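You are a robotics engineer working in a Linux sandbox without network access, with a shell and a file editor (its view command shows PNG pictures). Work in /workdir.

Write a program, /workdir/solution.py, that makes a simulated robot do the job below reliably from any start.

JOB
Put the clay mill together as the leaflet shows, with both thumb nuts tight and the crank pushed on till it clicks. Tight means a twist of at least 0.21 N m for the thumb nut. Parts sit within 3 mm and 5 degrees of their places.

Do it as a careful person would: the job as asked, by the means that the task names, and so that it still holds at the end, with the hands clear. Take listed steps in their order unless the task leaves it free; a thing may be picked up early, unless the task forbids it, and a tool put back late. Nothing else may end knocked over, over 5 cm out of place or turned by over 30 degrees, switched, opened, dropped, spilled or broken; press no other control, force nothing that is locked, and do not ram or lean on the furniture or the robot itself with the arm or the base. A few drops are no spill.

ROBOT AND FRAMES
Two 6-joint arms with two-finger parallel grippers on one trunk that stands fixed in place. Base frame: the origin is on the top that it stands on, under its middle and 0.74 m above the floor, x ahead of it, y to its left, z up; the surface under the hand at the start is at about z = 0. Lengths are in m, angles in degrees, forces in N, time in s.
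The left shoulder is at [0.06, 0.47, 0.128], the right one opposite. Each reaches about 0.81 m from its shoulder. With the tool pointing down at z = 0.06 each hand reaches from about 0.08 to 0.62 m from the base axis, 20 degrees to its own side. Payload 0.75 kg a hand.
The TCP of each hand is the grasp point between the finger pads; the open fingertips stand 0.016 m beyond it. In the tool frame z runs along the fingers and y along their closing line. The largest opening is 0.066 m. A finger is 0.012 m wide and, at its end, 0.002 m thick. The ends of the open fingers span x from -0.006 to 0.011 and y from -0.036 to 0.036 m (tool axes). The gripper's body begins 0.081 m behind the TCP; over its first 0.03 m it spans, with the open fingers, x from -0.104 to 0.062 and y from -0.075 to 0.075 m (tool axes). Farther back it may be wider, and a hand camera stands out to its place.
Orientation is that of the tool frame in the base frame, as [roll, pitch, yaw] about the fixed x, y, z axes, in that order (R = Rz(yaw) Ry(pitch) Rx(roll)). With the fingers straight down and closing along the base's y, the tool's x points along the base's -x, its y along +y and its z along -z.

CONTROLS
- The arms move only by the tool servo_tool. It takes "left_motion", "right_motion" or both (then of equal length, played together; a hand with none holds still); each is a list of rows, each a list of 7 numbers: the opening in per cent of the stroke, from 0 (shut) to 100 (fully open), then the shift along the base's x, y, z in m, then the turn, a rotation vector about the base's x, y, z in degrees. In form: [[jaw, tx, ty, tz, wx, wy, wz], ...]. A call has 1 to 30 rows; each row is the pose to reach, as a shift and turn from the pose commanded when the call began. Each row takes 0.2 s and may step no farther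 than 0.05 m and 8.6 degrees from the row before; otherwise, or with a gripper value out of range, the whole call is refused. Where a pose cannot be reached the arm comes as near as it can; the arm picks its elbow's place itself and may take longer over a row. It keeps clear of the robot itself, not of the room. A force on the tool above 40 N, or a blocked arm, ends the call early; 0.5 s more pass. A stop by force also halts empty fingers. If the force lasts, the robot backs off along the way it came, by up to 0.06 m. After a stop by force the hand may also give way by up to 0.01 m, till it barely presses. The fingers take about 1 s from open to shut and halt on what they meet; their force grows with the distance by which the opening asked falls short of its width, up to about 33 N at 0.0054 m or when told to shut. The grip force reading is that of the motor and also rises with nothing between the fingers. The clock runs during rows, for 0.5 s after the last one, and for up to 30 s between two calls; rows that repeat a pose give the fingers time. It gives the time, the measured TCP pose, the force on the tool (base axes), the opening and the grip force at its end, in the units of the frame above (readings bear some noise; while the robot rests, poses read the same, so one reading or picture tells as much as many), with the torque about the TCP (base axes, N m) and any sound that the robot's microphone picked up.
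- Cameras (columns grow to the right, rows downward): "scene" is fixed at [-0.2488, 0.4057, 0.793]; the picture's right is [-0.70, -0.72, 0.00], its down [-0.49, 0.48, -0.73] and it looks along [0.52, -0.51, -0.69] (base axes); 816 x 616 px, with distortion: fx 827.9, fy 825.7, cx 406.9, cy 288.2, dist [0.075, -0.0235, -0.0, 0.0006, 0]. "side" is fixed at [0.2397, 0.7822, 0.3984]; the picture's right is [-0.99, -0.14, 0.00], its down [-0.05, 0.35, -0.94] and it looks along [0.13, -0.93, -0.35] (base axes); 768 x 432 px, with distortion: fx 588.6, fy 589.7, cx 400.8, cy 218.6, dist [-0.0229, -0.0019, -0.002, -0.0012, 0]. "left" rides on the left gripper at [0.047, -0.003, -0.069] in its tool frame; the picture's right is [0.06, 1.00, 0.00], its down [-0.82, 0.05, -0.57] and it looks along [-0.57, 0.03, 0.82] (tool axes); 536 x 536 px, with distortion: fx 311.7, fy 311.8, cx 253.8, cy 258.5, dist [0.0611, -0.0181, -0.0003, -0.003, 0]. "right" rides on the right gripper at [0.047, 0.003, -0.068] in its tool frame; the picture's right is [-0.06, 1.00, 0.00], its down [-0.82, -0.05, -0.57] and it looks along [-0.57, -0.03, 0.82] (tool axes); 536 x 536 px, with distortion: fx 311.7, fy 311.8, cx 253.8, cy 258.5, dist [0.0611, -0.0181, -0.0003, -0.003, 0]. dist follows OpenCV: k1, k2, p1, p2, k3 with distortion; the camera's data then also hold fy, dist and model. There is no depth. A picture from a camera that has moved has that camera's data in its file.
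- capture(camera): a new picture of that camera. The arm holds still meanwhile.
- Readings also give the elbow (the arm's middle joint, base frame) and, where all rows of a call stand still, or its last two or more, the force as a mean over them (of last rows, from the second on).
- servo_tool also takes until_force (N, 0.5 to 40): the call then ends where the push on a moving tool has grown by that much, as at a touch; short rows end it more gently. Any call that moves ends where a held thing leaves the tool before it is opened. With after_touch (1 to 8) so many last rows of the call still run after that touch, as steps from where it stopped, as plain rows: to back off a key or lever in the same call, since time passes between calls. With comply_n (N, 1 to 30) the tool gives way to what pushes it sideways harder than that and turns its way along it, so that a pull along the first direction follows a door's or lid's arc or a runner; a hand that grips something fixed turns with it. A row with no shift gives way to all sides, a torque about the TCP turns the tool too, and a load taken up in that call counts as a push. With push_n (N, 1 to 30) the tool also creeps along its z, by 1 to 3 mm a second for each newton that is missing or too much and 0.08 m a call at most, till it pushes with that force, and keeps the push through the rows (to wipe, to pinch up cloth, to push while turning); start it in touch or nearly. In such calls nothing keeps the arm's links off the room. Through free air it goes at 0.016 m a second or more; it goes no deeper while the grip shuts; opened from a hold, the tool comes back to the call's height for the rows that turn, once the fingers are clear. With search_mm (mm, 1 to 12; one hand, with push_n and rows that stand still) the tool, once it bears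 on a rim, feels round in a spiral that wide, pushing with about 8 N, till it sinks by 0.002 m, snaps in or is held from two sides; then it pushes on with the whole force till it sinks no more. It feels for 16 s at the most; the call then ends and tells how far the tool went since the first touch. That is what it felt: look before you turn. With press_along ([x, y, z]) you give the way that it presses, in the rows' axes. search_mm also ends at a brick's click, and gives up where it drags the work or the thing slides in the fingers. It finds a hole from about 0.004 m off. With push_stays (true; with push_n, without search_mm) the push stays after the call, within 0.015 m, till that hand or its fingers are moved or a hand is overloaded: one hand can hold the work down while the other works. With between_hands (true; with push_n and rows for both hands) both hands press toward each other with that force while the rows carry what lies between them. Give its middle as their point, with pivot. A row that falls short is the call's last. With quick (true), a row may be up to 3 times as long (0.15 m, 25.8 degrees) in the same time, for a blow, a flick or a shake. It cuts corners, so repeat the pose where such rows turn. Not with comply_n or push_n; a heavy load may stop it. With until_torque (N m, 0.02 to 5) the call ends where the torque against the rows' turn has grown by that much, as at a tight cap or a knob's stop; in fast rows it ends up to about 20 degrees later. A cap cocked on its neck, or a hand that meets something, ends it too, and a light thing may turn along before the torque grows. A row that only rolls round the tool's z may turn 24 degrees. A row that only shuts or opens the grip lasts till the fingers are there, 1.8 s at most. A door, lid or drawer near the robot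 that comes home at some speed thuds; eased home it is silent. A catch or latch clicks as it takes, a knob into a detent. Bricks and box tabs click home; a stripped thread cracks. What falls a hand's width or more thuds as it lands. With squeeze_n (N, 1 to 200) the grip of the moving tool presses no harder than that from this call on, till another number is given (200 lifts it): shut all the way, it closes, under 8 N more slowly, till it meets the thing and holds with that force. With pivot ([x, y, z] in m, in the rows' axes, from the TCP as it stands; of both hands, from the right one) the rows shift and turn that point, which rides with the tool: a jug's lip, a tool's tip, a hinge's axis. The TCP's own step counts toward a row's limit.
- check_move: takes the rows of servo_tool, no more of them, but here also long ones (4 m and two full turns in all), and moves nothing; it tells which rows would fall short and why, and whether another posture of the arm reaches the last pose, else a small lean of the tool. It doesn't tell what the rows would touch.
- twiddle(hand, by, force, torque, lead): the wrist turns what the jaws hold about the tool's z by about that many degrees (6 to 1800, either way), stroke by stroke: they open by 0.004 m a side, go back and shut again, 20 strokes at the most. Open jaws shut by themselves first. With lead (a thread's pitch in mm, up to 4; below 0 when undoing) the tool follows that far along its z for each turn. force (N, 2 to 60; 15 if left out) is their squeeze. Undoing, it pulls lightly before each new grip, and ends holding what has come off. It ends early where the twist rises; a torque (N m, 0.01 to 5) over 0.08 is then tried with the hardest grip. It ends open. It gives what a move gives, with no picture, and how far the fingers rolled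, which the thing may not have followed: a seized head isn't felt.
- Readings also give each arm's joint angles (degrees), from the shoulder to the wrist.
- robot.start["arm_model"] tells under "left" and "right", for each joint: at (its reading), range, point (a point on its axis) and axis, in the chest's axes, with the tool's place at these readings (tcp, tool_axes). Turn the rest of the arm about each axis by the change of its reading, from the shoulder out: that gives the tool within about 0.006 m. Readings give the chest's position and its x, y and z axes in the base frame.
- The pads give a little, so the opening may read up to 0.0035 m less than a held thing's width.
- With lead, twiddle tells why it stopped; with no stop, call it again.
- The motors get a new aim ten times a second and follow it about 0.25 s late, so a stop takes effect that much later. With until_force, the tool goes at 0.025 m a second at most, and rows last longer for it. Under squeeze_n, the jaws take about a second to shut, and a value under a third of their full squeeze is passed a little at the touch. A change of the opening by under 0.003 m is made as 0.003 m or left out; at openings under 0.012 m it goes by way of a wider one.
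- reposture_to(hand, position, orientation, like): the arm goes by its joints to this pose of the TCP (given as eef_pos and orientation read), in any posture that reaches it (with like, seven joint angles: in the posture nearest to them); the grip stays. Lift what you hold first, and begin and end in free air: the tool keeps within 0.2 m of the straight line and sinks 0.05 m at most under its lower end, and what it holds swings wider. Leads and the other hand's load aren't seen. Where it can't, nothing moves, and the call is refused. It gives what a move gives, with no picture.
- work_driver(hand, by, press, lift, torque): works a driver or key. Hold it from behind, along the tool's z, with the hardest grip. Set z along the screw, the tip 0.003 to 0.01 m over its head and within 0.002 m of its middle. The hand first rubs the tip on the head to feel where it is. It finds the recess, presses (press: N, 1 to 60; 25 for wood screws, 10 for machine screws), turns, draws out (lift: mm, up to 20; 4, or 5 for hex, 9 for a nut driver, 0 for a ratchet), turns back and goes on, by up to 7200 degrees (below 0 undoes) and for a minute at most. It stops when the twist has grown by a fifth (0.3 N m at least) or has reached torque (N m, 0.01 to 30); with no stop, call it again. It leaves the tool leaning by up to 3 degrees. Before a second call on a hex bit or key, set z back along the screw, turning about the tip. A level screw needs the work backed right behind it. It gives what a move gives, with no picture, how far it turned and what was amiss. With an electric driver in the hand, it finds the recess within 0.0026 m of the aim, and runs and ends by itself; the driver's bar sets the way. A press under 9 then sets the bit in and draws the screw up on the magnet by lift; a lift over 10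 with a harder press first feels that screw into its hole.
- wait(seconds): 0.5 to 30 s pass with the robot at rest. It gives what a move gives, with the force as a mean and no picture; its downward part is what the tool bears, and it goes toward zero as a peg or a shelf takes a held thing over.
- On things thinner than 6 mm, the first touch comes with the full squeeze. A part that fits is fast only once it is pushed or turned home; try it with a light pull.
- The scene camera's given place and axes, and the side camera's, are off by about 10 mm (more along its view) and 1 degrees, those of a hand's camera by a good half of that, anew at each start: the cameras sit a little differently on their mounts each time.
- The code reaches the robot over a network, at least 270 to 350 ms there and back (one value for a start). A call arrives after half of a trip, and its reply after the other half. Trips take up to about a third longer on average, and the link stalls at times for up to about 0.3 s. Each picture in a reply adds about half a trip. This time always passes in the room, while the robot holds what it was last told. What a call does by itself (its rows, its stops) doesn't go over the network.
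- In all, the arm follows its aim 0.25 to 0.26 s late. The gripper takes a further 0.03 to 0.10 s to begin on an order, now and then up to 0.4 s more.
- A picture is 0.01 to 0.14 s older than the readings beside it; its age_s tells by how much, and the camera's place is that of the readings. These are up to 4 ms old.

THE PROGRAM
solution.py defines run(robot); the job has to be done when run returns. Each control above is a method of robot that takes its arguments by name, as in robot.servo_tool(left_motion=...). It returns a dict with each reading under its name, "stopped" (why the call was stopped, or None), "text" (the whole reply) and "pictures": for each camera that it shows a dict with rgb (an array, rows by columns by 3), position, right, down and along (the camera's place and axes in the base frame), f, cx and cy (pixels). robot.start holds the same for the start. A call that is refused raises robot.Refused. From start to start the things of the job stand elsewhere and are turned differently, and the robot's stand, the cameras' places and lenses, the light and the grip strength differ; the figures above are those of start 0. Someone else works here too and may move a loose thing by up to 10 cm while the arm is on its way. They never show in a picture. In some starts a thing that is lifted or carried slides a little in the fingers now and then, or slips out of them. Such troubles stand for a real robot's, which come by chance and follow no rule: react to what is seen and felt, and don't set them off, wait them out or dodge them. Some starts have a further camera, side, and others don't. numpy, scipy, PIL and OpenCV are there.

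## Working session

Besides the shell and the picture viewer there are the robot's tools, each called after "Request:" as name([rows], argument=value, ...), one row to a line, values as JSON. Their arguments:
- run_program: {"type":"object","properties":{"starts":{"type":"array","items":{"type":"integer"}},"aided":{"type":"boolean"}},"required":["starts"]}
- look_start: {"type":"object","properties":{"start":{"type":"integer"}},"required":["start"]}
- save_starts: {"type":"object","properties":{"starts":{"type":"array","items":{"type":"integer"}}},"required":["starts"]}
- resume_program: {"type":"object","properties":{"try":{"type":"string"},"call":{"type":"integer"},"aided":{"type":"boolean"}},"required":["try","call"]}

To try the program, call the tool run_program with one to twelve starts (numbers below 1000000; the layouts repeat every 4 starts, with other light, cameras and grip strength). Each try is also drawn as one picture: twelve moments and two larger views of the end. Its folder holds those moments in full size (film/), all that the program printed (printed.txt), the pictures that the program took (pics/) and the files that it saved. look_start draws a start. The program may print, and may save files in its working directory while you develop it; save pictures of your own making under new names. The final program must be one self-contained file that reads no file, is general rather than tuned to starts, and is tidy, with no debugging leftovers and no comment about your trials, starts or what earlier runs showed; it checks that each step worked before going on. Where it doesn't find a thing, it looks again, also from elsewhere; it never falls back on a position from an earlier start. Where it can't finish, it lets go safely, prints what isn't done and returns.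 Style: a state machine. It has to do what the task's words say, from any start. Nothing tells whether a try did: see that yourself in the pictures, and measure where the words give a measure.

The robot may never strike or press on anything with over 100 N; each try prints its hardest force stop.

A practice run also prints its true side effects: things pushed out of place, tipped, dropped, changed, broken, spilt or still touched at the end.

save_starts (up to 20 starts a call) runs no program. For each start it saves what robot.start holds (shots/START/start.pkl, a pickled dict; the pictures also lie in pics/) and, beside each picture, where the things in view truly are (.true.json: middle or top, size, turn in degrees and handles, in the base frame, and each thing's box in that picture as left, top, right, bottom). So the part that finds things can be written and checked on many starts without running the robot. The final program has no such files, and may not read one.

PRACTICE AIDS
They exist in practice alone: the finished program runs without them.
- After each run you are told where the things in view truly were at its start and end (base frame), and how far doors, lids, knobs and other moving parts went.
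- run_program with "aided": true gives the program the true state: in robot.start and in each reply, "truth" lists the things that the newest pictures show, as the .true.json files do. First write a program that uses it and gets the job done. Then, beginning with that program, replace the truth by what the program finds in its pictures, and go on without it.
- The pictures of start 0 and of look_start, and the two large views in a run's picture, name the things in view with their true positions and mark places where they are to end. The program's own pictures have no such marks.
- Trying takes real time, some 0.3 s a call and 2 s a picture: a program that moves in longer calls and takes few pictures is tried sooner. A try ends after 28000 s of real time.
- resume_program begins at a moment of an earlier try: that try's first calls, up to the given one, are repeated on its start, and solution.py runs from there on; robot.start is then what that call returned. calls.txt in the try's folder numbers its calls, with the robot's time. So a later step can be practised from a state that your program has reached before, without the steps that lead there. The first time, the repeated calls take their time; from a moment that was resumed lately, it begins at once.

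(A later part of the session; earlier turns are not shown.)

```bash
cd /workdir && wc -l src/* && cat mk.sh && cat ex11.py && ls
```

```text
   222 src/a_geom.py
   176 src/b_models.py
   321 src/c_vision.py
   110 src/d_arm.py
   185 src/e_hand.py
   268 src/f_parts.py
   207 src/g_plan.py
   678 src/h_job.py
  2167 total
#!/bin/bash
# mk.sh [extra python line]: dev build
cd /workdir; cat src/[a-h]_*.py dev2.py > solution.py; [ -n "$1" ] && echo "$1" >> solution.py; [ -n "$2" ] && cat "$2" >> solution.py; python -m py_compile solution.py
_run=run
def run(robot):
    rng=np.random.default_rng(int(abs(sum(robot.start['left_eef_pos'])+3*sum(robot.start['right_eef_pos']))*1e5))
    for k in range(14):
        if rng.random()<{2:.4,5:.45,10:.5,11:.5,12:.7,13:.7}.get(k,.15): DROPS[k]=[(rng.choice([0,0,0.1,0.25,0.5,0.75]),0)]
    say('DROPS',DROPS);_run(robot)
R.pkl
X.pkl
__pycache__
b1.py
b1_0.pkl
b1_1.pkl
b2.py
b3.pkl
b3.py
b4.py
b5.py
b5_0.pkl
b5_1.pkl
b6.py
b7.py
b8.py
ba.py
bak
cal1.py
crop.py
data.py
dev.py
dev2.py
dry.py
ds
ds.py
e1.py
e2.py
e3.py
ed.py
ev1.py
ev2.py
ev3.py
ev4.py
ev5.py
ev6.py
ex1.py
ex10.py
ex11.py
ex2.py
ex3.py
ex4.py
ex5.py
ex6.py
ex7.py
ex8.py
ex9.py
g.pkl
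g1.py
g10.py
g11.py
g2.py
g3.py
g4.py
g5.py
g6.py
g7.py
g8.py
g9.py
geo.py
h.pkl
joint.py
lib.py
m1.pkl
m2.pkl
m3.pkl
m4.pkl
m5.pkl
m6.pkl
m8.pkl
meas1.py
meas2.py
meas3.py
meas4.py
meas5.py
meas6.py
meas7.py
meas8.py
meas9.py
mk.sh
mont.py
off.py
old_geom.py
pics
pm.py
rep.py
runs
shots
solution.py
src
st1.py
st2.py
start0
t1.pkl
t1.py
t10.py
t11.py
t12.py
t13.py
t14.py
t15.py
t16.py
t17.py
t18.py
t19.py
t2.pkl
t2.py
t20.py
t21.py
t22.py
t23.py
t24.py
t25.py
t26.py
t27.py
t28.py
t29.py
t3.pkl
t3.py
t4.py
t5.py
t6.py
t7.py
t8.py
t9.py
v
xlib.py
```

```bash
cd /workdir && sed -n 1,420p src/h_job.py
```

```text
# ---------------------------------------------------------------------------
# The job, as a state machine
# ---------------------------------------------------------------------------

State = Enum("State", "CALIBRATE SURVEY CHOOSE APPROACH GRASP SET_DOWN CARRY INSERT TIGHTEN RELEASE "
                      "VERIFY CLICK STRAIGHTEN RECOVER FINISH")

# Views for the left hand, mirrored for the right: x, y, z, turn toward the middle, tilt.
FRAME_VIEWS = [(180, 100, 270, 0, 0), (300, 170, 240, 90, -10), (220, 80, 240, 45, 0), (360, 80, 220, 135, 0)]
TABLE_VIEWS = [(420, 150, 230, 45, 0), (180, 170, 270, 0, 15), (400, 300, 250, 0, 10), (420, 350, 270, 160, 15),
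               (260, 450, 230, 0, 15)]
LENS_VIEW, PARKED = (280, 300, 280, 0, 0), (280, 400, 280, 0, 0)
VIEW_ROOM, STIFFNESS = 14.0, 1.25
ENTRY_OFFSETS = [(0, 0, 0), (0, 0, 0), (2, 0, 0), (-2, 0, 0), (0, 2, 0), (0, -2, 0)]
FIRM_FRAME, LOOSE_FRAME = [0.35, 0.35, 0.2, 0.09, 0.09, 0.09], [2, 2, 2, 0.5, 0.5, 0.5]
THREAD_LEAD, WRIST_STROKE = 1.25, 160.0
FIRM_TWIST, ENOUGH_TWIST, HARDEST_PUSH = 0.45, 0.32, 33.0
SETBACKS_ALLOWED, STEPS_ALLOWED = 12, 100


def view_of(hand, view):
    x, y, z, yaw, tilt = view
    return shift(x, hand.sign * y, z) @ spin(z=-hand.sign * yaw) @ spin(y=tilt) @ DOWN


def find_frame(picture):
    tint, best = paint_cover(picture, ["teal"]), Fit(HERE)
    for seed in seeds_of(picture, tint, 30, 5000, 400):
        if in_work_area(seed):
            for _, place in match_lying(picture, FRAME, HERE, ["teal"], tint, seed, 360, 50):
                fit = refine([picture], FRAME, place, [15, 15, 15, 4, 4, 10], reaches=(14, 10, 7, 5, 3, 3))
                best = max(best, fit, key=lambda other: other.support)
    return best.place if best.support > 0.6 and best.shown > 0.45 else None


class Job:
    def __init__(self, robot):
        self.hands = [Hand(robot, side) for side in ("right", "left")]
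        self.hand = self.hands[0]
        self.bench = self.move = None
        self.held = None        # the held part's pose in the tool's axes
        self.sighted = None     # the frame's pose as the working hand's camera saw it last
        self.idle = None        # the force reading with nothing touched
        self.lost_at = None     # where a missing part was last
        self.failed_in = None
        self.tight = False
        self.todo = list(LEAFLET)
        self.setbacks, self.steps = Counter(), Counter()

    def run(self, state=State.CALIBRATE):
        while state:
            self.steps[len(self.todo)] += 1
            if self.steps[len(self.todo)] > STEPS_ALLOWED or self.retries > SETBACKS_ALLOWED:
                state = State.FINISH
            try:
                state = getattr(self, state.name.lower())()
            except Setback as setback:
                state = self.set_back(state, setback)
        print("Not done: " + ", ".join(seat.name for seat in self.todo) if self.todo else "The clay mill is put together.")

    def set_back(self, state, setback):
        print(f"Setback at {self.todo[0].name if self.todo else 'the end'}, in {state.name}: {setback}")
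        self.setbacks[len(self.todo)] += 1
        if state is State.FINISH:
            return None
        if state is not State.RECOVER:
            self.failed_in = state
        return State.RECOVER if self.bench else State.CALIBRATE

    @property
    def retries(self):
        return self.setbacks[len(self.todo)]

    @property
    def lenience(self):
        """With each setback at a seat, a picture has to show a part less clearly to be believed."""
        return 0.82 ** min(self.retries, 4)

    # ----- Moving about -----

    def use(self, hand):
        """Only one hand is over the work at a time."""
        if hand is not self.hand:
            self.go(view_of(self.hand, PARKED))
            self.hand = hand
            hand.rest()

    def way_to(self, goal, room=1.0):
        """Waypoints to the goal; None if there is no way, or less than this room round the hand at its end."""
        points = hand_points(self.hand.opening)
        if self.held is not None:
            points = np.vstack([points, apply(self.held, self.move.part.kind.skin)])
        obstacles = self.bench.obstacles() if self.bench else []
        if clearance(apply(goal, points), obstacles, room) < room:
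            return None
        return route(self.hand, goal, points, obstacles, 20) or route(self.hand, goal, points, obstacles, 10)

    def can_get_to(self, *tools, room=1.0):
        """Whether the hand can get to the first pose, and straight on through the others."""
        waypoints = all(self.hand.reaches(tool, 2) for tool in tools) and self.way_to(tools[0], room)
        return bool(waypoints) and self.hand.can_follow(waypoints + list(tools[1:]))

    def go(self, goal):
        waypoints = self.way_to(goal)
        if waypoints is None:
            raise Setback("there is no clear way")
        for waypoint in waypoints:
            self.hand.move(waypoint)

    def tour(self, hand, views):
        self.use(hand)
        hand.grip(WIDEST)
        for tool in views:
            if self.can_get_to(tool, room=VIEW_ROOM):
                self.go(tool)
                yield hand.look()

    def look_round(self, point, heights, count):
        """Pictures of the point from several sides, each from the lowest of these heights over it that is within reach."""
        hand = self.hand
        hand.grip(WIDEST)
        waist = hand.joints(shift(*point[:2], 100) @ DOWN)[0]
        for twist in (0, 120, -120, 60, -60):
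            views = [shift(*point) @ spin(z=waist) @ spin(y=-lean) @ spin(z=twist) @ DOWN @ shift(0.3 * height - 26, 0, -height)
                     for height in heights for lean in (0, 25)]
            view = next((view for view in views if self.can_get_to(view, room=VIEW_ROOM)), None)
            if view is not None:
                self.go(view)
                yield hand.look()
                count -= 1
                if not count:
                    return

    # ----- Finding things -----

    def calibrate(self):
        """Finds the frame, and from it what the arms' readings and the cameras are off by; then finds the parts."""
        for hand in self.hands:
            hand.rest()
            hand.move(view_of(hand, PARKED))
        sightings, shots = [], []
        for hand in self.hands:
            self.use(hand)
            self.go(view_of(hand, LENS_VIEW))
            fingers = []
            for opening in (26, WIDEST):
                hand.grip(opening)
                hand.rest()
                fingers.append((hand.shot(), hand.opening))
            shots.append((hand, fingers[1][0], hand.read, hand.opening))
            hand.wood = table_colour([shot for shot, _ in fingers])
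            hand.mount = fit_mount(hand, hand.wood, fingers)
            for view in FRAME_VIEWS + TABLE_VIEWS:
                self.go(view_of(hand, view))
                shots.append((hand, hand.shot(), hand.read, hand.opening))
                picture = hand.picture(*shots[-1][1:])
                frame = find_frame(picture)
                if frame is not None:
                    sightings.append((hand.side, hand.read, inverse(picture.camera) @ frame))
                    guess = levelled(frame, HERE)
            if sum(side == hand.side for side, _, _ in sightings) < 2:
                raise Setback(f"the {hand.side} camera doesn't find the frame")
        errors, mounts, frame = calibrate({hand.side: hand for hand in self.hands}, sightings, guess)
        for hand, error, mount in zip(self.hands, errors, mounts):
            hand.errors, hand.mount = error, mount
        bench = self.bench = Bench(self.hands, frame)
        bench.loose += bench.likeliest([part for hand, *shot in shots for part in bench.spot(hand.picture(*shot), False)], SURE)
        return State.SURVEY if bench.missing() else State.CHOOSE

    def survey(self):
        """Looks for the missing parts: first round where one was last, then all over the table, each time a little differently."""
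        bench, sightings = self.bench, []
        hands = sorted(self.hands, key=lambda hand: hand is not self.hand)
        twist = spin(z=(0, 0, 40, -40, 70)[self.retries % 5])
        rounds = [self.tour(hand, [view_of(hand, view) @ twist for view in FRAME_VIEWS + TABLE_VIEWS]) for hand in hands]
        rounds += [self.look_round(apply(bench.frame, (x, 0, 0)), (150, 200, 250), 3) for x in (80, -80)]
        if self.lost_at is not None:
            rounds.insert(0, self.look_round(self.lost_at * (1, 1, 0), (200, 250), 3))
            self.lost_at = None
        for pictures in rounds:
            sightings += [part for picture in pictures for part in bench.spot(picture, True)]
            for _ in range(3):
                for part in bench.likeliest(sightings, self.lenience * (LIKELY if pictures in rounds[-3:] else 0.5)):
                    self.examine(part)
            if not bench.missing():
                break
        if not any(part.kind is self.todo[0].kind for part in bench.loose):
            raise Setback("it isn't to be seen")
        return State.CHOOSE

    def examine(self, part):
        """Close looks from several sides tell whether it is such a part, and how it lies."""
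        bench, kind, above = self.bench, part.kind, shift(*part.middle[:2], 130) @ DOWN
        self.use(max(self.hands, key=lambda hand: min(hand.joints(above)[2], 45) + (hand is self.hand)))
        pictures = list(self.look_round(part.middle, (110, 150, 200) if kind in LARGE else (75, 120, 180), 3))
        lyings = [shift(z=PLATE[2] * bench.on_plate(part.middle)) @ lying for lying in kind.lyings]
        seen = best_lying(pictures, kind, lyings, part.middle, bench.things())
        if seen is not None and seen.score > 0.4 * self.lenience:
            bench.loose.append(seen)
            bench.lost = [other for other in bench.lost if other.kind is not kind]
        else:
            bench.doubted.append(part)

    def lose(self, part):
        self.bench.loose.remove(part)
        self.bench.lost.append(part)
        self.lost_at = part.middle

    # ----- Taking a part -----

    def choose(self):
        if not self.todo:
            return State.FINISH
        parts = [part for part in self.bench.loose if part.kind is self.todo[0].kind]
        if not parts:
            return State.SURVEY
        for move in self.bench.moves(self.todo[0]):
            self.use(move.hand)
            if self.can_get_to(move.tool @ shift(z=-HOVER), move.tool):
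                self.move = move
                return State.APPROACH
        for part in parts:
            self.bench.doubted.append(part)
            self.lose(part)
        raise Setback("no hand can take it")

    def approach(self):
        """Looks at the chosen part from just above it; at a roller from the side, where both its ends show."""
        hand, move, part = self.hand, self.move, self.move.part
        hand.grip(move.hold.width + 2 * move.gap)
        view = move.tool @ shift(z=-HOVER)
        if part.kind.rolls:
            views = [part.place @ spin(z=yaw) @ DOWN @ shift(-18, 0, -back) for back in (78, 120) for yaw in (0, 180)]
            views.sort(key=lambda other: other[2, 3] + 0.2 * abs(hand.joints(other)[5]))
            view = next((other for other in views if self.can_get_to(other, room=VIEW_ROOM)), view)
        self.go(view)
        seen = match_part(hand.look(), part.kind, part.place, part.middle, self.bench.things(part), 60, close=True)
        if seen is not None:
            same = min((seen.place @ symmetry for symmetry in part.kind.symmetries),
                       key=lambda place: length(difference(place, part.place)[3:]))
            change = difference(same, part.place)
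            stayed = length(change[:3]) < 12 and length(change[3:]) < 10
            if seen.score > self.lenience * (0.2 if stayed else 0.3):
                part.place = same
                return State.GRASP if stayed else State.CHOOSE
        raise Setback("it doesn't lie where it was seen")

    def last_look(self):
        """Before the fingers go down beside the part."""
        part = self.move.part
        spread = [2, 0.05, 1, 0.2, 0.2, 1] if part.kind.rolls else [2, 2, 0.7, 0.4, 0.4, 3]
        fit = seek(self.hand.look(), part.kind.shape, part.place, spread, axes=levelled(part.place, HERE))
        if fit.support < 0.22 * part.kind.clarity * self.lenience:
            raise Setback("it doesn't lie where it was seen")
        part.place = levelled(fit.place, part.place)

    def close_on(self, place):
        """Brings the open fingers down beside the part at this pose, and shuts them."""
        hand, hold = self.hand, self.move.hold
        tool = place @ hold.tool
        hand.must(hand.glide([tool @ shift(z=-3)], 6))
        hand.settle(tool, 0.8, 1.0, tries=5)
        if not hand.is_at(tool, 2.5, 3.5):
            raise Setback("the fingers don't get down beside it")
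        hand.grip(0)
        if not -3.5 < hand.opening - hold.width < 2:
            raise Setback(f"the fingers shut to {hand.opening:.1f} mm")
        self.held = inverse(hand.tool) @ place

    def grasp(self):
        hand, move = self.hand, self.move
        if move.part.kind.rolls:
            self.go(move.tool @ shift(z=-HOVER))
        hand.move(move.tool @ shift(z=-30))
        self.last_look()
        self.close_on(move.origin)
        self.bench.take_up(move.part)
        hand.move(shift(z=HOVER) @ hand.tool, 8)
        self.check_hold(hand.look())
        return State.CARRY if move.seat else State.SET_DOWN

    def still_holding(self):
        return self.hand.jaw == 0 and self.hand.opening > max(0.7, self.move.hold.width - 3.5)

    def check_hold(self, picture):
        """Finds how the part sits in the fingers now."""
        kind, tool = self.move.part.kind, self.hand.tool
        if not self.still_holding():
            raise Setback("it has slipped out of the fingers")
        spread = {NUT: [2, 0.6, 2, 1, 1, 1], GUIDE: [2, 0.6, 2, 1, 1.5, 1]}.get(kind, [0.05 if kind.rolls else 2, 0.6, 2, 1, 3, 1])
        fit = seek(picture, kind.shape, tool @ self.move.hold.centred(self.held), spread, (), (10, 6, 4, 3, 3), tool)
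        self.held = inverse(tool) @ fit.place
        return fit

    def set_down(self):
        """Puts the part on the table, for another hand or another hold."""
        hand, move, kind = self.hand, self.move, self.move.part.kind
        spot = self.next_spot()
        self.go(shift(z=HOVER) @ spot @ inverse(self.held))
        self.check_hold(hand.look())
        above = shift(z=8) @ spot @ inverse(self.held)
        hand.must(hand.glide([above], 10, until_force=8))
        hand.settle(above, 1.2, 2.5, tries=3)
        idle = hand.force
        height = self.feed(spot, UP, idle, -1.0, 5.5, 2)
        self.unload(UP, idle)
        if height > 4.5:
            move.spots = [other for other in move.spots if length(other[:2, 3] - spot[:2, 3]) > 50]
            raise Setback("something is in the way of putting it down")
        steady = np.abs(spot[2, :3]).max() > 0.99 and not kind.rolls
        lying = spot if steady else shift(z=spot[2, 3] if kind.rolls else 0)
        self.bench.lay_down(Part(kind, levelled(hand.tool @ self.held, lying), 1.0, hand.tool[:3, 3]))
        self.let_go(hand.tool @ shift(z=-HOVER))
        return State.CHOOSE

    def next_spot(self):
        for _ in range(min(20, len(self.move.spots))):
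            spot = self.move.spots.pop(0)
            if self.can_get_to(shift(z=HOVER) @ spot @ inverse(self.held), spot @ inverse(self.held)):
                return spot
        raise Setback("there is no place to put it")

    def let_go(self, away, gap=6.0):
        self.hand.grip(self.move.hold.width + 2 * gap)
        self.held = None
        self.hand.move(away, 8)

    # ----- Fitting a part -----

    def sight(self):
        """One picture tells both where the part sits in the hand and where the frame stands from there."""
        picture = self.hand.look()
        self.check_hold(picture)
        self.sight_frame(picture, self.hand.tool @ self.held, LOOSE_FRAME if self.move.part.kind is NUT else FIRM_FRAME)

    def sight_frame(self, picture, part_at, spread):
        blockers = self.bench.assembly(self.sighted)[1:] + [(self.move.part.kind.shape, part_at)]
        fit = refine([picture], FRAME, self.sighted, spread, blockers, (8, 5, 3, 3), self.bench.frame)
        if fit.support > 0.5:
            self.sighted = fit.place
        return fit

    def tool_for(self, place):
        """Where the hand has to be for the held part to have this place in the frame."""
        return self.sighted @ place @ inverse(self.held)

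    def carry(self):
        hand, seat = self.hand, self.move.seat
        self.sighted, self.tight, hand.clicked, self.move.carried = self.bench.frame, False, False, True
        if seat.kind is NUT:
            self.held = self.held @ spin(z=-WRIST_STROKE - hand.joints(self.tool_for(seat.place))[5])
        gate = shift(*seat.gate) @ seat.place
        self.go(self.tool_for(gate))
        self.sight()
        if seat.kind.rolls:
            hand.settle(self.tool_for(gate), 1.5, 8)
        aside = seat.gate - seat.out * (seat.gate @ seat.out)
        hand.move(self.tool_for(shift(*aside) @ seat.at(seat.entry + 10)), 8)
        return State.INSERT

    def distance(self, home, out):
        return float(((self.hand.tool @ self.held)[:3, 3] - home[:3, 3]) @ out)

    def feed(self, home, out, idle, goal, force, patience, guided=np.inf):
        """Moves the part toward home, circling, with this force at most: till the goal, or till it goes no farther.

        Farther out than the distance where its guides take over, it is steered along the line to home."""
        hand, stalled = self.hand, 0
        distance = self.distance(home, out)
        for _ in range(30):
            if distance <= goal or stalled >= patience:
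                break
            press = (hand.force - idle) @ out
            step = np.clip((force - press) / STIFFNESS, -4, min(8, distance - goal + 2.5))
            radii = np.r_[[2.0 + 1.2 * stalled] * 8, 1.5, 1.0, 0.5, 0.0]
            shares = np.minimum(np.arange(1, 13) / 6, 1)
            aside = home[:3, 3] + distance * out - (hand.tool @ self.held)[:3, 3]
            way = 0.8 * aside * (distance > guided) - step * out
            hand.must(hand.play([shift(*(share * way)) @ tool for share, tool in zip(shares, wobble(hand.tool, radii, out))]))
            last, distance = distance, self.distance(home, out)
            pressing = (hand.force - idle) @ out > 0.6 * force
            stalled = stalled + 1 if last - distance < 0.6 and (pressing or distance < 1) else 0
        return distance

    def unload(self, out, idle):
        """Takes the push off the part, so that the hand stays where it is when it opens."""
        press = np.clip((self.hand.force - idle) @ out, 0, 40)
        self.hand.glide([shift(*(press / STIFFNESS * out)) @ self.hand.tool], 4)

    def line_up(self, offset):
        """Holds the part just outside its entry, this far off the line to its seat; gives the pose that it is aimed at."""
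        seat = self.move.seat
        aside = shift(*(offset[0] * np.array([1, 0, 0]) + offset[1] * np.cross(seat.out, (1, 0, 0))))
        self.sight()
        self.hand.settle(self.tool_for(aside @ seat.at(seat.entry + 4)), 0.5, 2.0, seat.out, tries=3)
        return self.sighted @ aside @ seat.place

    def nearest_allowed(self, held):
        """How near home a part so held can be brought before the gripper's body meets the studs."""
        palm, assembly = apply(inverse(held), PALM_SKIN - (0, 0, 9)), self.bench.assembly(HERE)
        return next((distance for distance in range(30) if clearance(apply(self.move.seat.at(distance), palm), assembly, 5) > 2.5), 30)

    def insert(self):
        hand, seat = self.hand, self.move.seat
        boldness, bearing = ((1, 0), (1.4, 45), (0.6, 45), (1.7, 0))[self.retries % 4]
        for offset in ENTRY_OFFSETS:
            home = self.line_up(boldness * apply(spin(z=bearing), offset))
            hold, out, self.idle = self.held, self.sighted[:3, :3] @ seat.out, hand.force
            if seat.kind is NUT:
                self.feed(home, out, self.idle, seat.entry - 3, 5.0, 2)
                if self.start_thread():
                    return State.TIGHTEN
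            elif self.feed(home, out, self.idle, seat.entry - 5, 5.0, 4, seat.entry - 2.5) < seat.entry - 2.5:
                if self.slide_home(home, out) and self.seen_home():
                    return State.RELEASE
            self.unload(out, self.idle)
            hand.move(shift(*((seat.entry + 8 - self.distance(home, out)) * out)) @ hand.tool, 6)
            if seat.kind.rolls:
```

```bash
cd /workdir && sed -n 420,680p src/h_job.py
```

```text
            if seat.kind.rolls:
                self.note_caught_end(hold)
        raise Setback("it doesn't go into its seat")

    def slide_home(self, home, out):
        """Takes a part that is in its guides the rest of the way. A bearing hugs the posts, to clear the rollers' ends."""
        hand, seat = self.hand, self.move.seat
        if seat.kind is CRANK:
            return self.feed(home, out, self.idle, 0, 6.0, 3) < seat.slack
        nearest = self.nearest_allowed(self.held)
        if seat.kind in (MIDDLE_BEARING, TOP_BEARING):
            side, part = np.sign(seat.place[1, 3]), hand.tool @ self.held
            hand.must(hand.play([part @ shift(y=2.5 * side) @ spin(x=1.5 * side) @ inverse(self.held)] * 2))
        hand.glide([shift(*(-max(self.distance(home, out) - nearest - 7, 0) * out)) @ hand.tool], 5, until_force=8)
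        reached = self.feed(home, out, self.idle, nearest + 0.3, 8.0, 4) < nearest + seat.slack
        if not self.still_holding():
            raise Setback("it has slipped out of the fingers")
        return reached

    def seen_home(self):
        """The guide and the crank would fall if let go beside their pins, so a picture has to show them home first."""
        seat = self.move.seat
        if seat.kind not in (GUIDE, CRANK):
            return True
        self.sight()
        return self.distance(self.sighted @ seat.place, self.sighted[:3, :3] @ seat.out) < seat.slack

    def note_caught_end(self, hold):
        """A roller whose end came down on a bearing has tipped in the fingers: that end lies farther out than thought."""
        self.check_hold(self.hand.look())
        tipped = (inverse(hold) @ self.held)[2, 1]
        if abs(tipped) > 0.02:
            self.held = self.held @ shift(y=1.8 * np.sign(tipped))

    def release(self):
        hand, seat = self.hand, self.move.seat
        self.unload(self.sighted[:3, :3] @ seat.out, self.idle)
        self.let_go(hand.tool @ shift(z=-max(45, seat.gate[2] - 15)), 3.5 if seat.kind is CRANK else 6)
        return State.VERIFY

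    # ----- The thumb nuts -----

    def roll(self, angle, stride, axis, lead=0.0, **options):
        """Turns the hand about the upright line through a point, clockwise from above; it may follow the thread."""
        start = self.hand.tool
        tools = [shift(*axis) @ shift(z=-lead * turned / 360) @ spin(z=-turned) @ shift(*-axis) @ start
                 for turned in np.linspace(0, angle, int(np.ceil(abs(angle) / stride)) + 1)[1:]]
        return self.hand.play(tools, **options)

    def wrist(self):
        return self.hand.joints(self.hand.tool)[5]

    def nut_axis(self):
        return (self.hand.tool @ self.held)[:3, 3]

    def start_thread(self):
        """One stroke under a light push, then a light pull: the nut stays put if its thread has caught."""
        hand = self.hand
        self.roll(WRIST_STROKE - self.wrist(), 8, self.nut_axis(), THREAD_LEAD)
        hand.rest()
        self.unload(UP, self.idle)
        before = hand.tool
        hand.play(wobble(shift(z=6) @ before, [2] * 6 + [1, 0.5, 0, 0]))
        if not self.still_holding():
            raise Setback("it has slipped out of the fingers")
        if hand.tool[2, 3] - before[2, 3] < 2.5:
            hand.glide([shift(z=-6) @ hand.tool], 3)
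            return True
        hand.move(shift(z=5) @ hand.tool)
        self.roll(-WRIST_STROKE - self.wrist(), 8, self.nut_axis())
        return False

    def tighten(self):
        """One stroke: lets go, turns the wrist back, takes the nut anew and turns it on."""
        hand, seat, hold = self.hand, self.move.seat, self.move.hold
        home = self.sighted @ seat.place
        if self.held is not None:
            self.unload(UP, self.idle)
        hand.grip(hold.width + 12)
        self.held = None
        over = home @ shift(z=20) @ spin(z=yaw_of(inverse(home) @ hand.tool @ inverse(hold.tool))) @ hold.tool
        hand.move(over, 8)
        hand.must(self.roll(-WRIST_STROKE - self.wrist(), 8, home[:3, 3]))
        miss, fit = self.check_seat(hand.look(), seat)
        if fit.support < 0.35:
            raise Setback("it isn't on its stud")
        nut = self.sighted @ seat.at(np.clip(miss[2], 0, seat.entry) + 1)
        self.close_on(nut @ spin(z=yaw_of(inverse(nut) @ hand.tool @ inverse(hold.tool))))
        self.idle = hand.force
        if not self.roll(WRIST_STROKE - self.wrist(), 6, self.nut_axis(), THREAD_LEAD, until_torque=0.12):
            self.tight = self.twist_home()
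        return State.RELEASE if self.tight else State.TIGHTEN

    def twist_home(self):
        """Turns on in small steps, reading the twist at rest, till it is firm or the fingers begin to slide."""
        twists = []
        while len(twists) < 14 and max(twists, default=0) < FIRM_TWIST and self.wrist() < WRIST_STROKE + 6:
            self.roll(3, 1.5, self.nut_axis())
            self.hand.rest()
            twists.append(self.hand.twist)
        return max(twists, default=0) >= FIRM_TWIST or sum(twist > ENOUGH_TWIST for twist in twists) >= 3

    # ----- The crank -----

    def from_outside(self, point, depth, leans):
        """The steadiest pose that the hand can get to with its fingertips at this point beside the frame, and one before it."""
        for lean in leans:
            tool = self.sighted @ Hold(point, 0, spin(z=90), -lean, depth).tool
            before = shift(*(self.sighted[:3, :3] @ (0, -45, 45))) @ tool
            if self.can_get_to(before, tool):
                return tool, before
        raise Setback("the hand can't get at the crank")

    def click(self):
        """Pushes the crank's hub along the shaft with the shut fingertips, till it clicks."""
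        hand, seat = self.hand, self.todo[0]
        out = self.sighted[:3, :3] @ seat.out
        hand.grip(0)
        push, before = self.from_outside(apply(seat.place, (4.5, -26.5, 0)), 0, (60, 50, 40, 30))
        self.go(before)
        hand.move(shift(*(14 * out)) @ push, 8)
        hand.settle(shift(*(10 * out)) @ push, 0.8, 2.5, out)
        self.idle = hand.force
        for _ in range(24):
            miss = difference(push, hand.tool)[:3]
            aside = miss - out * (miss @ out)
            press = (hand.force - self.idle) @ out
            if hand.clicked or press > HARDEST_PUSH or length(aside) > 6 or miss @ out > 8:
                break
            step = (1.3 if press > 3 else 0.7) * aside - 2.5 * out
            hand.must(hand.play([shift(*(share * step)) @ hand.tool for share in (0.5, 1, 1)]))
        self.unload(out, self.idle)
        hand.move(shift(*(14 * out)) @ push, 8)
        hand.move(before, 10)
        if not hand.clicked:
            raise Setback("it doesn't click")
        return State.VERIFY

    def straighten(self):
        """Takes the crank by its handle and leads it round till it hangs straight down."""
        hand, seat = self.hand, self.todo[0]
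        hand.grip(45)
        miss, _ = self.check_seat(hand.look(), seat)
        arc = [apply(seat.place @ spin(y=angle), (46, -44, 0)) for angle in np.linspace(miss[4], 0, 2 + int(abs(miss[4]) / 4))]
        tool, before = self.from_outside(arc[0], 6, (45, 35, 55))
        self.go(before)
        hand.move(tool, 8)
        hand.settle(tool, 1.0, 2.0)
        hand.grip(21)
        tools = [shift(*(self.sighted[:3, :3] @ (point - arc[0]))) @ tool for point in arc]
        hand.must(hand.play(tools))
        hand.settle(tools[-1], 0.7, 2.0)
        hand.grip(45)
        hand.move(hand.tool @ shift(z=-60), 8)
        return State.VERIFY

    # ----- Checking a fitted part -----

    def check_seat(self, picture, seat):
        """How far the part is off its seat in the frame's axes, and the fit that tells so."""
        self.sight_frame(picture, self.sighted @ seat.place, LOOSE_FRAME)
        picture, blockers = picture.in_axes(self.sighted), self.bench.assembly(HERE)
        spread = [0.7, 3.7, 0.7, 4, 6, 2] if seat.kind is CRANK else [0.7, 0.7, 3.7, 1, 1, 1]
        starts = [seat.at(distance) for distance in np.arange(0, seat.entry + 8, 6)]
        if seat.kind is CRANK:
            swung = [start @ spin(y=angle) for start in starts[:2] for angle in range(-100, 101, 4)]
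            red = paint_cover(picture, ["red"])
            starts = sorted(swung, key=lambda start: -best_shift(picture, CRANK.shape, start, ["red"], red, 2)[0])[:8]
        best = Fit(seat.place)
        for start in starts:
            fit = refine([picture], seat.kind.shape, start, spread, blockers, (8, 5, 3, 3))
            best = fit if fit.support > best.support + 0.15 and fit.shown > 0.15 else best
            if best.support > 0.8:
                break
        return difference(best.place, seat.place), best

    def verify(self):
        """Looks at the seat; in doubt, from other sides too."""
        hand, seat = self.hand, self.todo[0]

        def seated(miss):
            return abs(miss[4]) < 3 if seat.kind is CRANK else -5 < miss[2] < 2.7 and length(miss[3:]) < 3.5

        looks = [self.check_seat(hand.look(), seat)]
        if looks[0][1].support < 0.5 or not seated(looks[0][0]):
            middle = apply(self.sighted @ seat.place, seat.kind.shape.middle)
            looks += [self.check_seat(picture, seat) for picture in self.look_round(middle, (100, 140, 180), 2)]
        miss, fit = max(looks, key=lambda look: look[1].support + 0.15 * seated(look[0]))
        if fit.support < 0.33 + 0.12 * self.lenience:
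            self.lost_at = apply(self.sighted @ seat.place, (0, 0, 0))
            raise Setback("it isn't in its seat")
        if seat.kind is NUT and not (self.tight and seated(miss)):
            self.tight = False
            return State.TIGHTEN
        if seat.kind is CRANK and not (hand.clicked and seated(miss)):
            return State.STRAIGHTEN if hand.clicked else State.CLICK
        if not seated(miss):
            hold = self.move.hold
            place = self.sighted @ seat.at(max(miss[2], self.nearest_allowed(inverse(hold.tool))))
            hand.grip(hold.width + 12)
            self.go(place @ hold.tool @ shift(z=-max(35, seat.gate[2] - 25)))
            self.close_on(place)
            return State.INSERT
        self.bench.fitted.append(self.todo.pop(0))
        self.lost_at = None
        return State.CHOOSE

    # ----- When things go wrong, and the end -----

    def withdraw(self):
        """Takes the hand, and what it holds, back out the way it came."""
        hand, seat = self.hand, self.move.seat
        if self.failed_in in (State.INSERT, State.TIGHTEN):
            grip = self.move.hold.tool if self.held is None else inverse(self.held)
            for place in (seat.at(seat.entry + 10), shift(*seat.gate) @ seat.place):
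                hand.move(pose((self.sighted @ place @ grip)[:3, 3], hand.tool[:3, :3]), 8)
        elif self.failed_in in (State.RELEASE, State.CLICK, State.STRAIGHTEN) or hand.tool[2, 3] < 70:
            hand.glide([hand.tool @ shift(z=-40) if self.held is None else shift(z=40) @ hand.tool], 10)

    def recover(self):
        """A part still in the hand is put back. One that is gone is looked for: in its seat, or on the table."""
        hand, move, failed_in = self.hand, self.move, self.failed_in
        hand.rest()
        if failed_in is State.SURVEY and move and move.carried and move.seat not in self.bench.fitted:
            self.use(move.hand)
            return State.VERIFY
        if move is None or failed_in in (State.SURVEY, State.CHOOSE):
            return State.CHOOSE
        self.bench.failures[move.hand, move.hold, id(move.symmetry)] += 1
        mounted = failed_in in (State.TIGHTEN, State.RELEASE, State.CLICK, State.STRAIGHTEN)
        if self.held is not None and self.still_holding() and not mounted:
            self.withdraw()
            move.spots = move.spots or [move.origin] + self.bench.set_downs(move, move.part.kind.upright)
            return State.SET_DOWN
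        dropped, self.held = self.held is not None and not mounted, None
        if dropped:
            self.lost_at = hand.tool[:3, 3]
        elif move.part in self.bench.loose:
            self.lose(move.part)
        hand.grip(min(move.hold.width + 14, WIDEST))
        self.withdraw()
        over_seat = dropped and move.seat and length(self.lost_at[:2] - (self.bench.frame @ move.seat.place @ move.hold.tool)[:2, 3]) < 45
        if mounted or over_seat or (failed_in is State.VERIFY and self.lost_at is None):
            return State.VERIFY
        return State.SURVEY if self.bench.missing() else State.CHOOSE

    def finish(self):
        """A part still in the hand is lowered till something bears it; then the hand moves clear."""
        hand = self.hand
        hand.rest()
        if self.held is not None:
            hand.glide([shift(z=15 - hand.tool[2, 3]) @ hand.tool], 5, until_force=6)
            self.let_go(shift(z=60) @ hand.tool)
        self.go(view_of(hand, PARKED))
        return None


def run(robot):
    Job(robot).run()
```

```bash
cd /workdir && cat src/f_parts.py
```

```text
# ---------------------------------------------------------------------------
# The parts: how they lie, how they are held, where they belong, how they are found
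# ---------------------------------------------------------------------------

class Hold:
    """A way to grip a part: the tool's pose in the part's axes, and the width between the fingers."""

    def __init__(self, point, width, axes=HERE, lean=0.0, depth=0.0):
        self.tool = shift(*point) @ axes @ spin(y=lean) @ DOWN @ shift(*((0, 0, depth) - FINGERTIP))
        self.width = width

    def centred(self, held):
        """A part's pose in the tool's axes, with its gripped place midway between the fingers."""
        return shift(y=-(held @ self.tool)[1, 3]) @ held


def holds_round(point, width, yaw, depth):
    """Holds from all sides of a level closing line through the point."""
    return [Hold(point, width, spin(z=yaw + flip), lean, depth) for flip in (0, 180) for lean in np.arange(0, 360, 15)]


def holds_on_edge(point, width):
    """Holds across the thickness of a flat part that stands on its edge."""
    return [Hold(point, width, spin(x=-90) @ spin(z=flip)) for flip in (0, 180)]


class Kind:
    """A sort of part. It is fitted with one of its holds; the spare ones only move it about the table.

    It usually lies in the first of its lyings. One that can't be put upright at once is put down halfway.
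    Its clarity is the share of its outline that shows at best: bright steel mirrors the table."""

    def __init__(self, name, shape, paints, period, holds, spare=(), tipped=(), halfway=(), flips=(), clarity=1.0):
        def resting(ways):
            return [shift(z=-apply(way, shape.corners)[:, 2].min()) @ way for way in ways]

        self.name, self.shape, self.paints, self.period = name, shape, paints, period
        self.holds, self.spare, self.clarity = holds, list(spare), clarity
        self.rolls = holds is ROLLER_HOLDS
        self.upright, self.halfway = resting([HERE])[0], resting(halfway)
        self.lyings = [shift(z=REST_HEIGHT)] * self.rolls + [self.upright] + resting(tipped)
        self.symmetries = [flip @ spin(z=yaw) for flip in (HERE, *flips) for yaw in np.arange(0, 360, period)]
        self.skin = np.vstack([shape.corners, shape.core[::5]])


def upside_down(height):
    return shift(z=height) @ spin(y=180)


def bearing_kind(name, paint, height, groove_below, groove_above, depth):
    even, on_side = groove_below == groove_above, [spin(x=90), spin(y=90)]
    spare = holds_round((0, 0, height / 2), 27, 0, 3)
    spare += holds_round((0, 11, height / 2), 35.8, 90, 3) + holds_round((0, -11, height / 2), 35.8, 90, 3)
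    return Kind(name, bearing_shape(paint, height, groove_below, groove_above), [paint], 180,
                [Hold((0, 0, height - depth), 27)], spare, tipped=on_side + [spin(y=180)] * (not even),
                halfway=on_side, flips=[upside_down(height)] * even)


REST_HEIGHT = 26.0
ROLLER_HOLDS = [Hold((0, 0, 0), 36, spin(z=yaw), depth=8) for yaw in (90, -90)]
ROLLED = [spin(y=20), spin(y=-20)]
TOPPLING = [spin(x=45)]
EITHER_FACE, LEANS = (HERE, spin(x=180)), (-45, -30, -15, 0, 15, 30, 45)
CRANK_HOLDS = [Hold((22, -20, 0), 8, face, depth=6) for face in EITHER_FACE]
CRANK_SPARES = [Hold(point, width, face @ spin(z=yaw + flip), lean, 2) for face in EITHER_FACE for flip in (0, 180) for lean in LEANS
                for point, width, yaw in (((22, -20, 0), 8, 0), ((46, -42, 0), 19.4, 90))]
GUIDE_HOLDS = [Hold((0, side * 61.5, 6.5), 3, lean=-23) for side in (1, -1)]
GUIDE_SPARES = [Hold((0, side * 61.5, 10), 3, lean=lean) for side in (1, -1) for lean in LEANS]
BRASS_BEARING = bearing_kind("brass bearing", "brass", 22, False, True, 10)
MIDDLE_BEARING = bearing_kind("middle bearing", "white", 38, True, True, 11)
TOP_BEARING = bearing_kind("top bearing", "orange", 32, True, False, 9.5)
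DRIVE_ROLLER = Kind("drive roller", roller_shape("steel", True), ["steel"], 360, ROLLER_HOLDS, flips=ROLLED, clarity=0.5)
TOP_ROLLER = Kind("top roller", roller_shape("white", False), ["white", "steel"], 180, ROLLER_HOLDS, flips=ROLLED)
BAR = Kind("bridge bar", bar_shape(), ["steel"], 180, [Hold((0, 0, 3), 22)],
           holds_round((0, 0, 6), 22, 0, 3) + holds_on_edge((0, 3, 6), 12), [spin(x=90)], TOPPLING, [upside_down(12)], clarity=0.85)
NUT = Kind("thumb nut", nut_shape(), ["black"], 15, [Hold((-1.5, 0, 4), 28)],
           holds_round((0, 0, 7), 28, 0, 4) + holds_on_edge((0, 4, 7), 14), [spin(x=90)], TOPPLING, [upside_down(14)])
GUIDE = Kind("feed guide", guide_shape(), ["steel"], 180, GUIDE_HOLDS, GUIDE_SPARES)
CRANK = Kind("crank", crank_shape(), ["red", "black"], 360, CRANK_HOLDS, CRANK_SPARES, tipped=[spin(y=180)])
LARGE = [DRIVE_ROLLER, TOP_ROLLER, GUIDE, CRANK]


class Seat:
    """A part's place in the frame. Coming from its gate, against the way out, it meets its guides at the entry.

    It may be let go once it seems to be within the slack of its place."""

    def __init__(self, kind, place, entry, gate, out=(0, 0, 1)):
        self.kind, self.place, self.entry = kind, place, entry
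        self.slack = {GUIDE: 6.0, CRANK: 8.0}.get(kind, 4.5)
        self.gate, self.out = np.array(gate, float), np.array(out, float)
        self.name = kind.name + {TOWER_Y: " (left)", -TOWER_Y: " (right)"}.get(place[1, 3], "")

    def at(self, distance):
        return shift(*(distance * self.out)) @ self.place

    def ways_in(self):
        """The crank goes on with its arm aslant, to either side; afterwards it hangs down."""
        if self.kind is not CRANK:
            return [self]
        return [Seat(CRANK, self.place @ spin(y=side), self.entry, self.gate, self.out) for side in (-45, 52)]


def both_towers(kind, x, z, top):
    return [Seat(kind, shift(x, side * TOWER_Y, z), top - z, (0, 0, STUD_TOP + 18 - z)) for side in (-1, 1)]


BAR_TOP = POST_TOP + 12
LEAFLET = [
    *both_towers(BRASS_BEARING, 0, SILL, POST_TOP),
    Seat(DRIVE_ROLLER, shift(z=DRIVE_Z), 18, (0, 0, STUD_TOP + 18 - DRIVE_Z)),
    *both_towers(MIDDLE_BEARING, 0, DRIVE_Z, POST_TOP),
    Seat(TOP_ROLLER, shift(z=TOP_Z), 18, (0, 0, STUD_TOP + 18 - TOP_Z)),
    *both_towers(TOP_BEARING, 0, TOP_Z, POST_TOP),
    *both_towers(BAR, 0, POST_TOP, STUD_TOP),
    *both_towers(NUT, -POST_X, BAR_TOP, STUD_TOP),
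    Seat(GUIDE, shift(PEG_X, 0, PEG_TOP), PEG_PIN_TOP - PEG_TOP, (-22, 0, 32)),
    Seat(CRANK, shift(0, SHAFT_END + 15, DRIVE_Z) @ spin(y=90), 15, (0, -40, 0), out=(0, -1, 0)),
]
LIKELY, SURE = 0.35, 0.6


class Part:
    """A loose part as a picture showed it."""

    def __init__(self, kind, place, score, eye):
        self.kind, self.place, self.score, self.eye = kind, place, score, eye

    @property
    def middle(self):
        return apply(self.place, self.kind.shape.middle)


def levelled(place, lying):
    """The pose that lies like this, with the place's spot on the table and its turn about the vertical."""
    return shift(*place[:2, 3], lying[2, 3]) @ spin(z=yaw_of(place @ inverse(lying))) @ pose(rotation=lying[:3, :3])


def in_work_area(point):
    return 20 < point[0] < 600 and abs(point[1]) < 620


def shown_at(picture, image, points, blockers):
    """The map's values at those of the points that the picture shows."""
    points = points[picture.inside(points)]
    points = points[~picture.hidden(points, blockers)]
    return sample(image, picture.project(points)[None])[0] if len(points) else np.zeros(0)


def shaft_at(picture, place, reach, blockers):
    """Whether a thin shaft shows this far along a roller's axis: from -1 (bare table) to 1; 0 where it can't be seen."""
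    strips = [shown_at(picture, picture.paint("steel"), apply(place, [(x, reach + y, 0) for y in range(-6, 7)]), blockers)
              for x in (-13, -2.5, 0, 2.5, 13)]
    if min(map(len, strips)) < 8:
        return 0.0
    steel = [strip.mean() for strip in strips]
    return float((2 * ramp(max(steel[1:4]), 0.15, 0.6) - 1) * ramp(max(steel[0], steel[4]), 0.6, 0.3))


def told_apart(picture, part, blockers):
    """The steel roller shines in bands, and has a long end: weighs a roller's score and turns it the right way."""
    body = apply(part.place, [(x, y, 0) for x in range(-13, 14, 2) for y in range(-50, 51, 10)])
    light = shown_at(picture, picture.logs[..., 2].copy(), body, blockers)
    sheen = ramp(np.ptp(np.percentile(light, [10, 90])), 0.18, 0.32) if len(light) > 40 else 0.5
    short_end, long_end = (shaft_at(picture, part.place, reach, blockers) for reach in (111, -111))
    steely = np.clip(0.15 + 0.75 * sheen + 0.6 * max(short_end, long_end), 0.1, 1)
    if part.kind is TOP_ROLLER:
        other_fitted = any(shape is DRIVE_ROLLER.shape and place[2, 3] > SILL for shape, place in blockers)
        part.score *= 1 if other_fitted else 1.1 - steely
        return part
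    part.score *= steely * (0.9 + 0.1 * abs(long_end - short_end))
    if long_end < short_end - 0.1:
        part.place = part.place @ spin(z=180)
    return part


def judge(picture, kind, place, blockers, spread, close, thorough=False):
    """The part drawn onto the picture's edges from this pose, scored by its outline and paint; from afar, also by what is round it."""
    spread = [spread, spread, 0.3 if kind.rolls else 0.7, 0.4, 0.4, 1.6 * spread]
    reaches = (10, 6, 4, 3) if length(place[:3, 3] - picture.camera[:3, 3]) < 220 else (6, 4, 3, 3)
    if thorough:
        fit = seek(picture, kind.shape, place, spread, blockers, reaches, levelled(place, HERE))
    else:
        fit = refine([picture], kind.shape, place, spread, blockers, reaches)
    cover, _ = best_shift(picture, kind.shape, fit.place, kind.paints, paint_cover(picture, kind.paints), 1)
    score = np.sqrt(fit.support / kind.clarity) * max(cover, close * (fit.support - 0.35), 0) * ramp(fit.shown, 0.1, 0.4 if close else 0.7)
    if kind.rolls and not close:
        score *= 0.35 + 0.65 * ramp(sum(shaft_at(picture, fit.place, reach, blockers) for reach in (84, -84)), 0, 1.2)
    elif not close:
        score *= 0.3 + 0.7 * ramp(stands_free(picture, kind.shape, fit.place), 0.4, 0.75)
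    return Part(kind, levelled(fit.place, place), float(score), picture.camera[:3, 3])


def match_part(picture, kind, lying, seed, blockers, reach, close=False):
    """The part of this kind that shows best, lying this way, within some pixels of the seed; None if there is none."""
    tint = paint_cover(picture, kind.paints)
    matches = match_lying(picture, kind.shape, lying, kind.paints, tint, seed, kind.period if lying[2, 2] > 0.9 else 360, reach)
    if close:
        matches.append(best_shift(picture, kind.shape, lying, kind.paints, tint, 10))
    parts = [judge(picture, kind, place, blockers, 6.0, close) for cover, place in matches if cover > (0.08 if close else 0.2)]
    best = max(parts, key=lambda part: part.score, default=None)
    if best and close:
        best = max(best, judge(picture, kind, best.place, blockers, 6.0, True, thorough=True), key=lambda part: part.score)
        if kind.rolls and best.place[:3, 1] @ lying[:3, 1] < 0:
            best.place = best.place @ spin(z=180)
    return told_apart(picture, best, blockers) if best and kind.rolls else best


def spot_parts(picture, kind, lying, blockers):
    """All that looks like a part of this kind, lying this way."""
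    reach, eye = kind.shape.reach, picture.camera[:3, 3]
    height = apply(lying, kind.shape.middle)[2]
    for seed in seeds_of(picture, paint_cover(picture, kind.paints[:1]), height, 0.25 * reach ** 2, max(45, 2 * reach)):
        if in_work_area(seed) and length(seed - eye) < 560:
            part = match_part(picture, kind, lying, seed, blockers, int(8 + 0.6 * reach * picture.focal[0] / length(seed - eye)))
            if part and part.score > 0.25 and in_work_area(part.middle):
                yield part


def pick_out(sightings, known, missing):
    """The likeliest of the sightings, as many of each kind as are missing, none hidden by or inside another thing."""
    def weight(part):
        agreeing = [other.score for other in sightings if other.kind is part.kind and length(other.eye - part.eye) > 20
                    and length(other.middle - part.middle) < 8]
        return part.score + 0.5 * max(agreeing, default=0) + 0.5 * (part.kind in LARGE) * (part.score > 0.5)

    chosen, things = [], list(known)
    for part in sorted(sightings, key=weight, reverse=True):
        if sum(other.kind is part.kind for other in chosen) < missing[part.kind]:
            if not any(shape.hides(apply(inverse(place), part.eye), apply(inverse(place), [part.middle]), 4.0)[0]
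                       for shape, place in things):
                chosen.append(part)
                things.append((part.kind.shape, part.place))
    return chosen


def best_lying(pictures, kind, lyings, seed, blockers):
    """The pose near the seed that all the pictures bear out best, with its mean score; None if nothing shows there."""
    found = []
    for lying in lyings:
        for picture in pictures:
            part = match_part(picture, kind, lying, seed, blockers, 70, close=True)
            if part and part.score > 0.2:
                others = [judge(other, kind, part.place, blockers, 1.5, True).score for other in pictures if other is not picture]
                part.score = np.mean([part.score] + others)
                found.append(part)
    best = max(found, key=lambda part: part.score, default=None)
    return best and propped_up(pictures, best, blockers)


def propped_up(pictures, part, blockers):
    """The part as it leans on something, if that fits the pictures clearly better than lying flat."""
    kind = part.kind
    flat = refine(pictures, kind.shape, part.place, [2, 2, 0.7, 0.4, 0.4, 2], blockers)
    if flat.support > 0.75 * kind.clarity:
        return part
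    tilts = [(0, 0)] + [(size * np.cos(way), size * np.sin(way)) for size in (8, 20) for way in np.arange(8) * np.pi / 4]
    starts = [shift(*part.middle) @ spin(*tilt) @ shift(*-part.middle) @ part.place for tilt in tilts]
    starts = [shift(z=max(0, -apply(start, kind.shape.corners)[:, 2].min())) @ start for start in starts]
    fits = [refine(pictures, kind.shape, start, [8, 8, 6, 8, 8, 8], blockers, (18, 12, 8, 5, 3, 3)) for start in starts]
    fits = [fit for fit in fits if -2.5 < apply(fit.place, kind.shape.corners)[:, 2].min() < PLATE[2] + 2.5]
    best = max(fits, key=lambda fit: fit.support, default=flat)
    if best.support < flat.support + 0.12:
        return part
    score = np.mean([judge(picture, kind, best.place, blockers, 1.5, True).score for picture in pictures])
    return Part(kind, best.place, score, part.eye) if score > part.score else part
```

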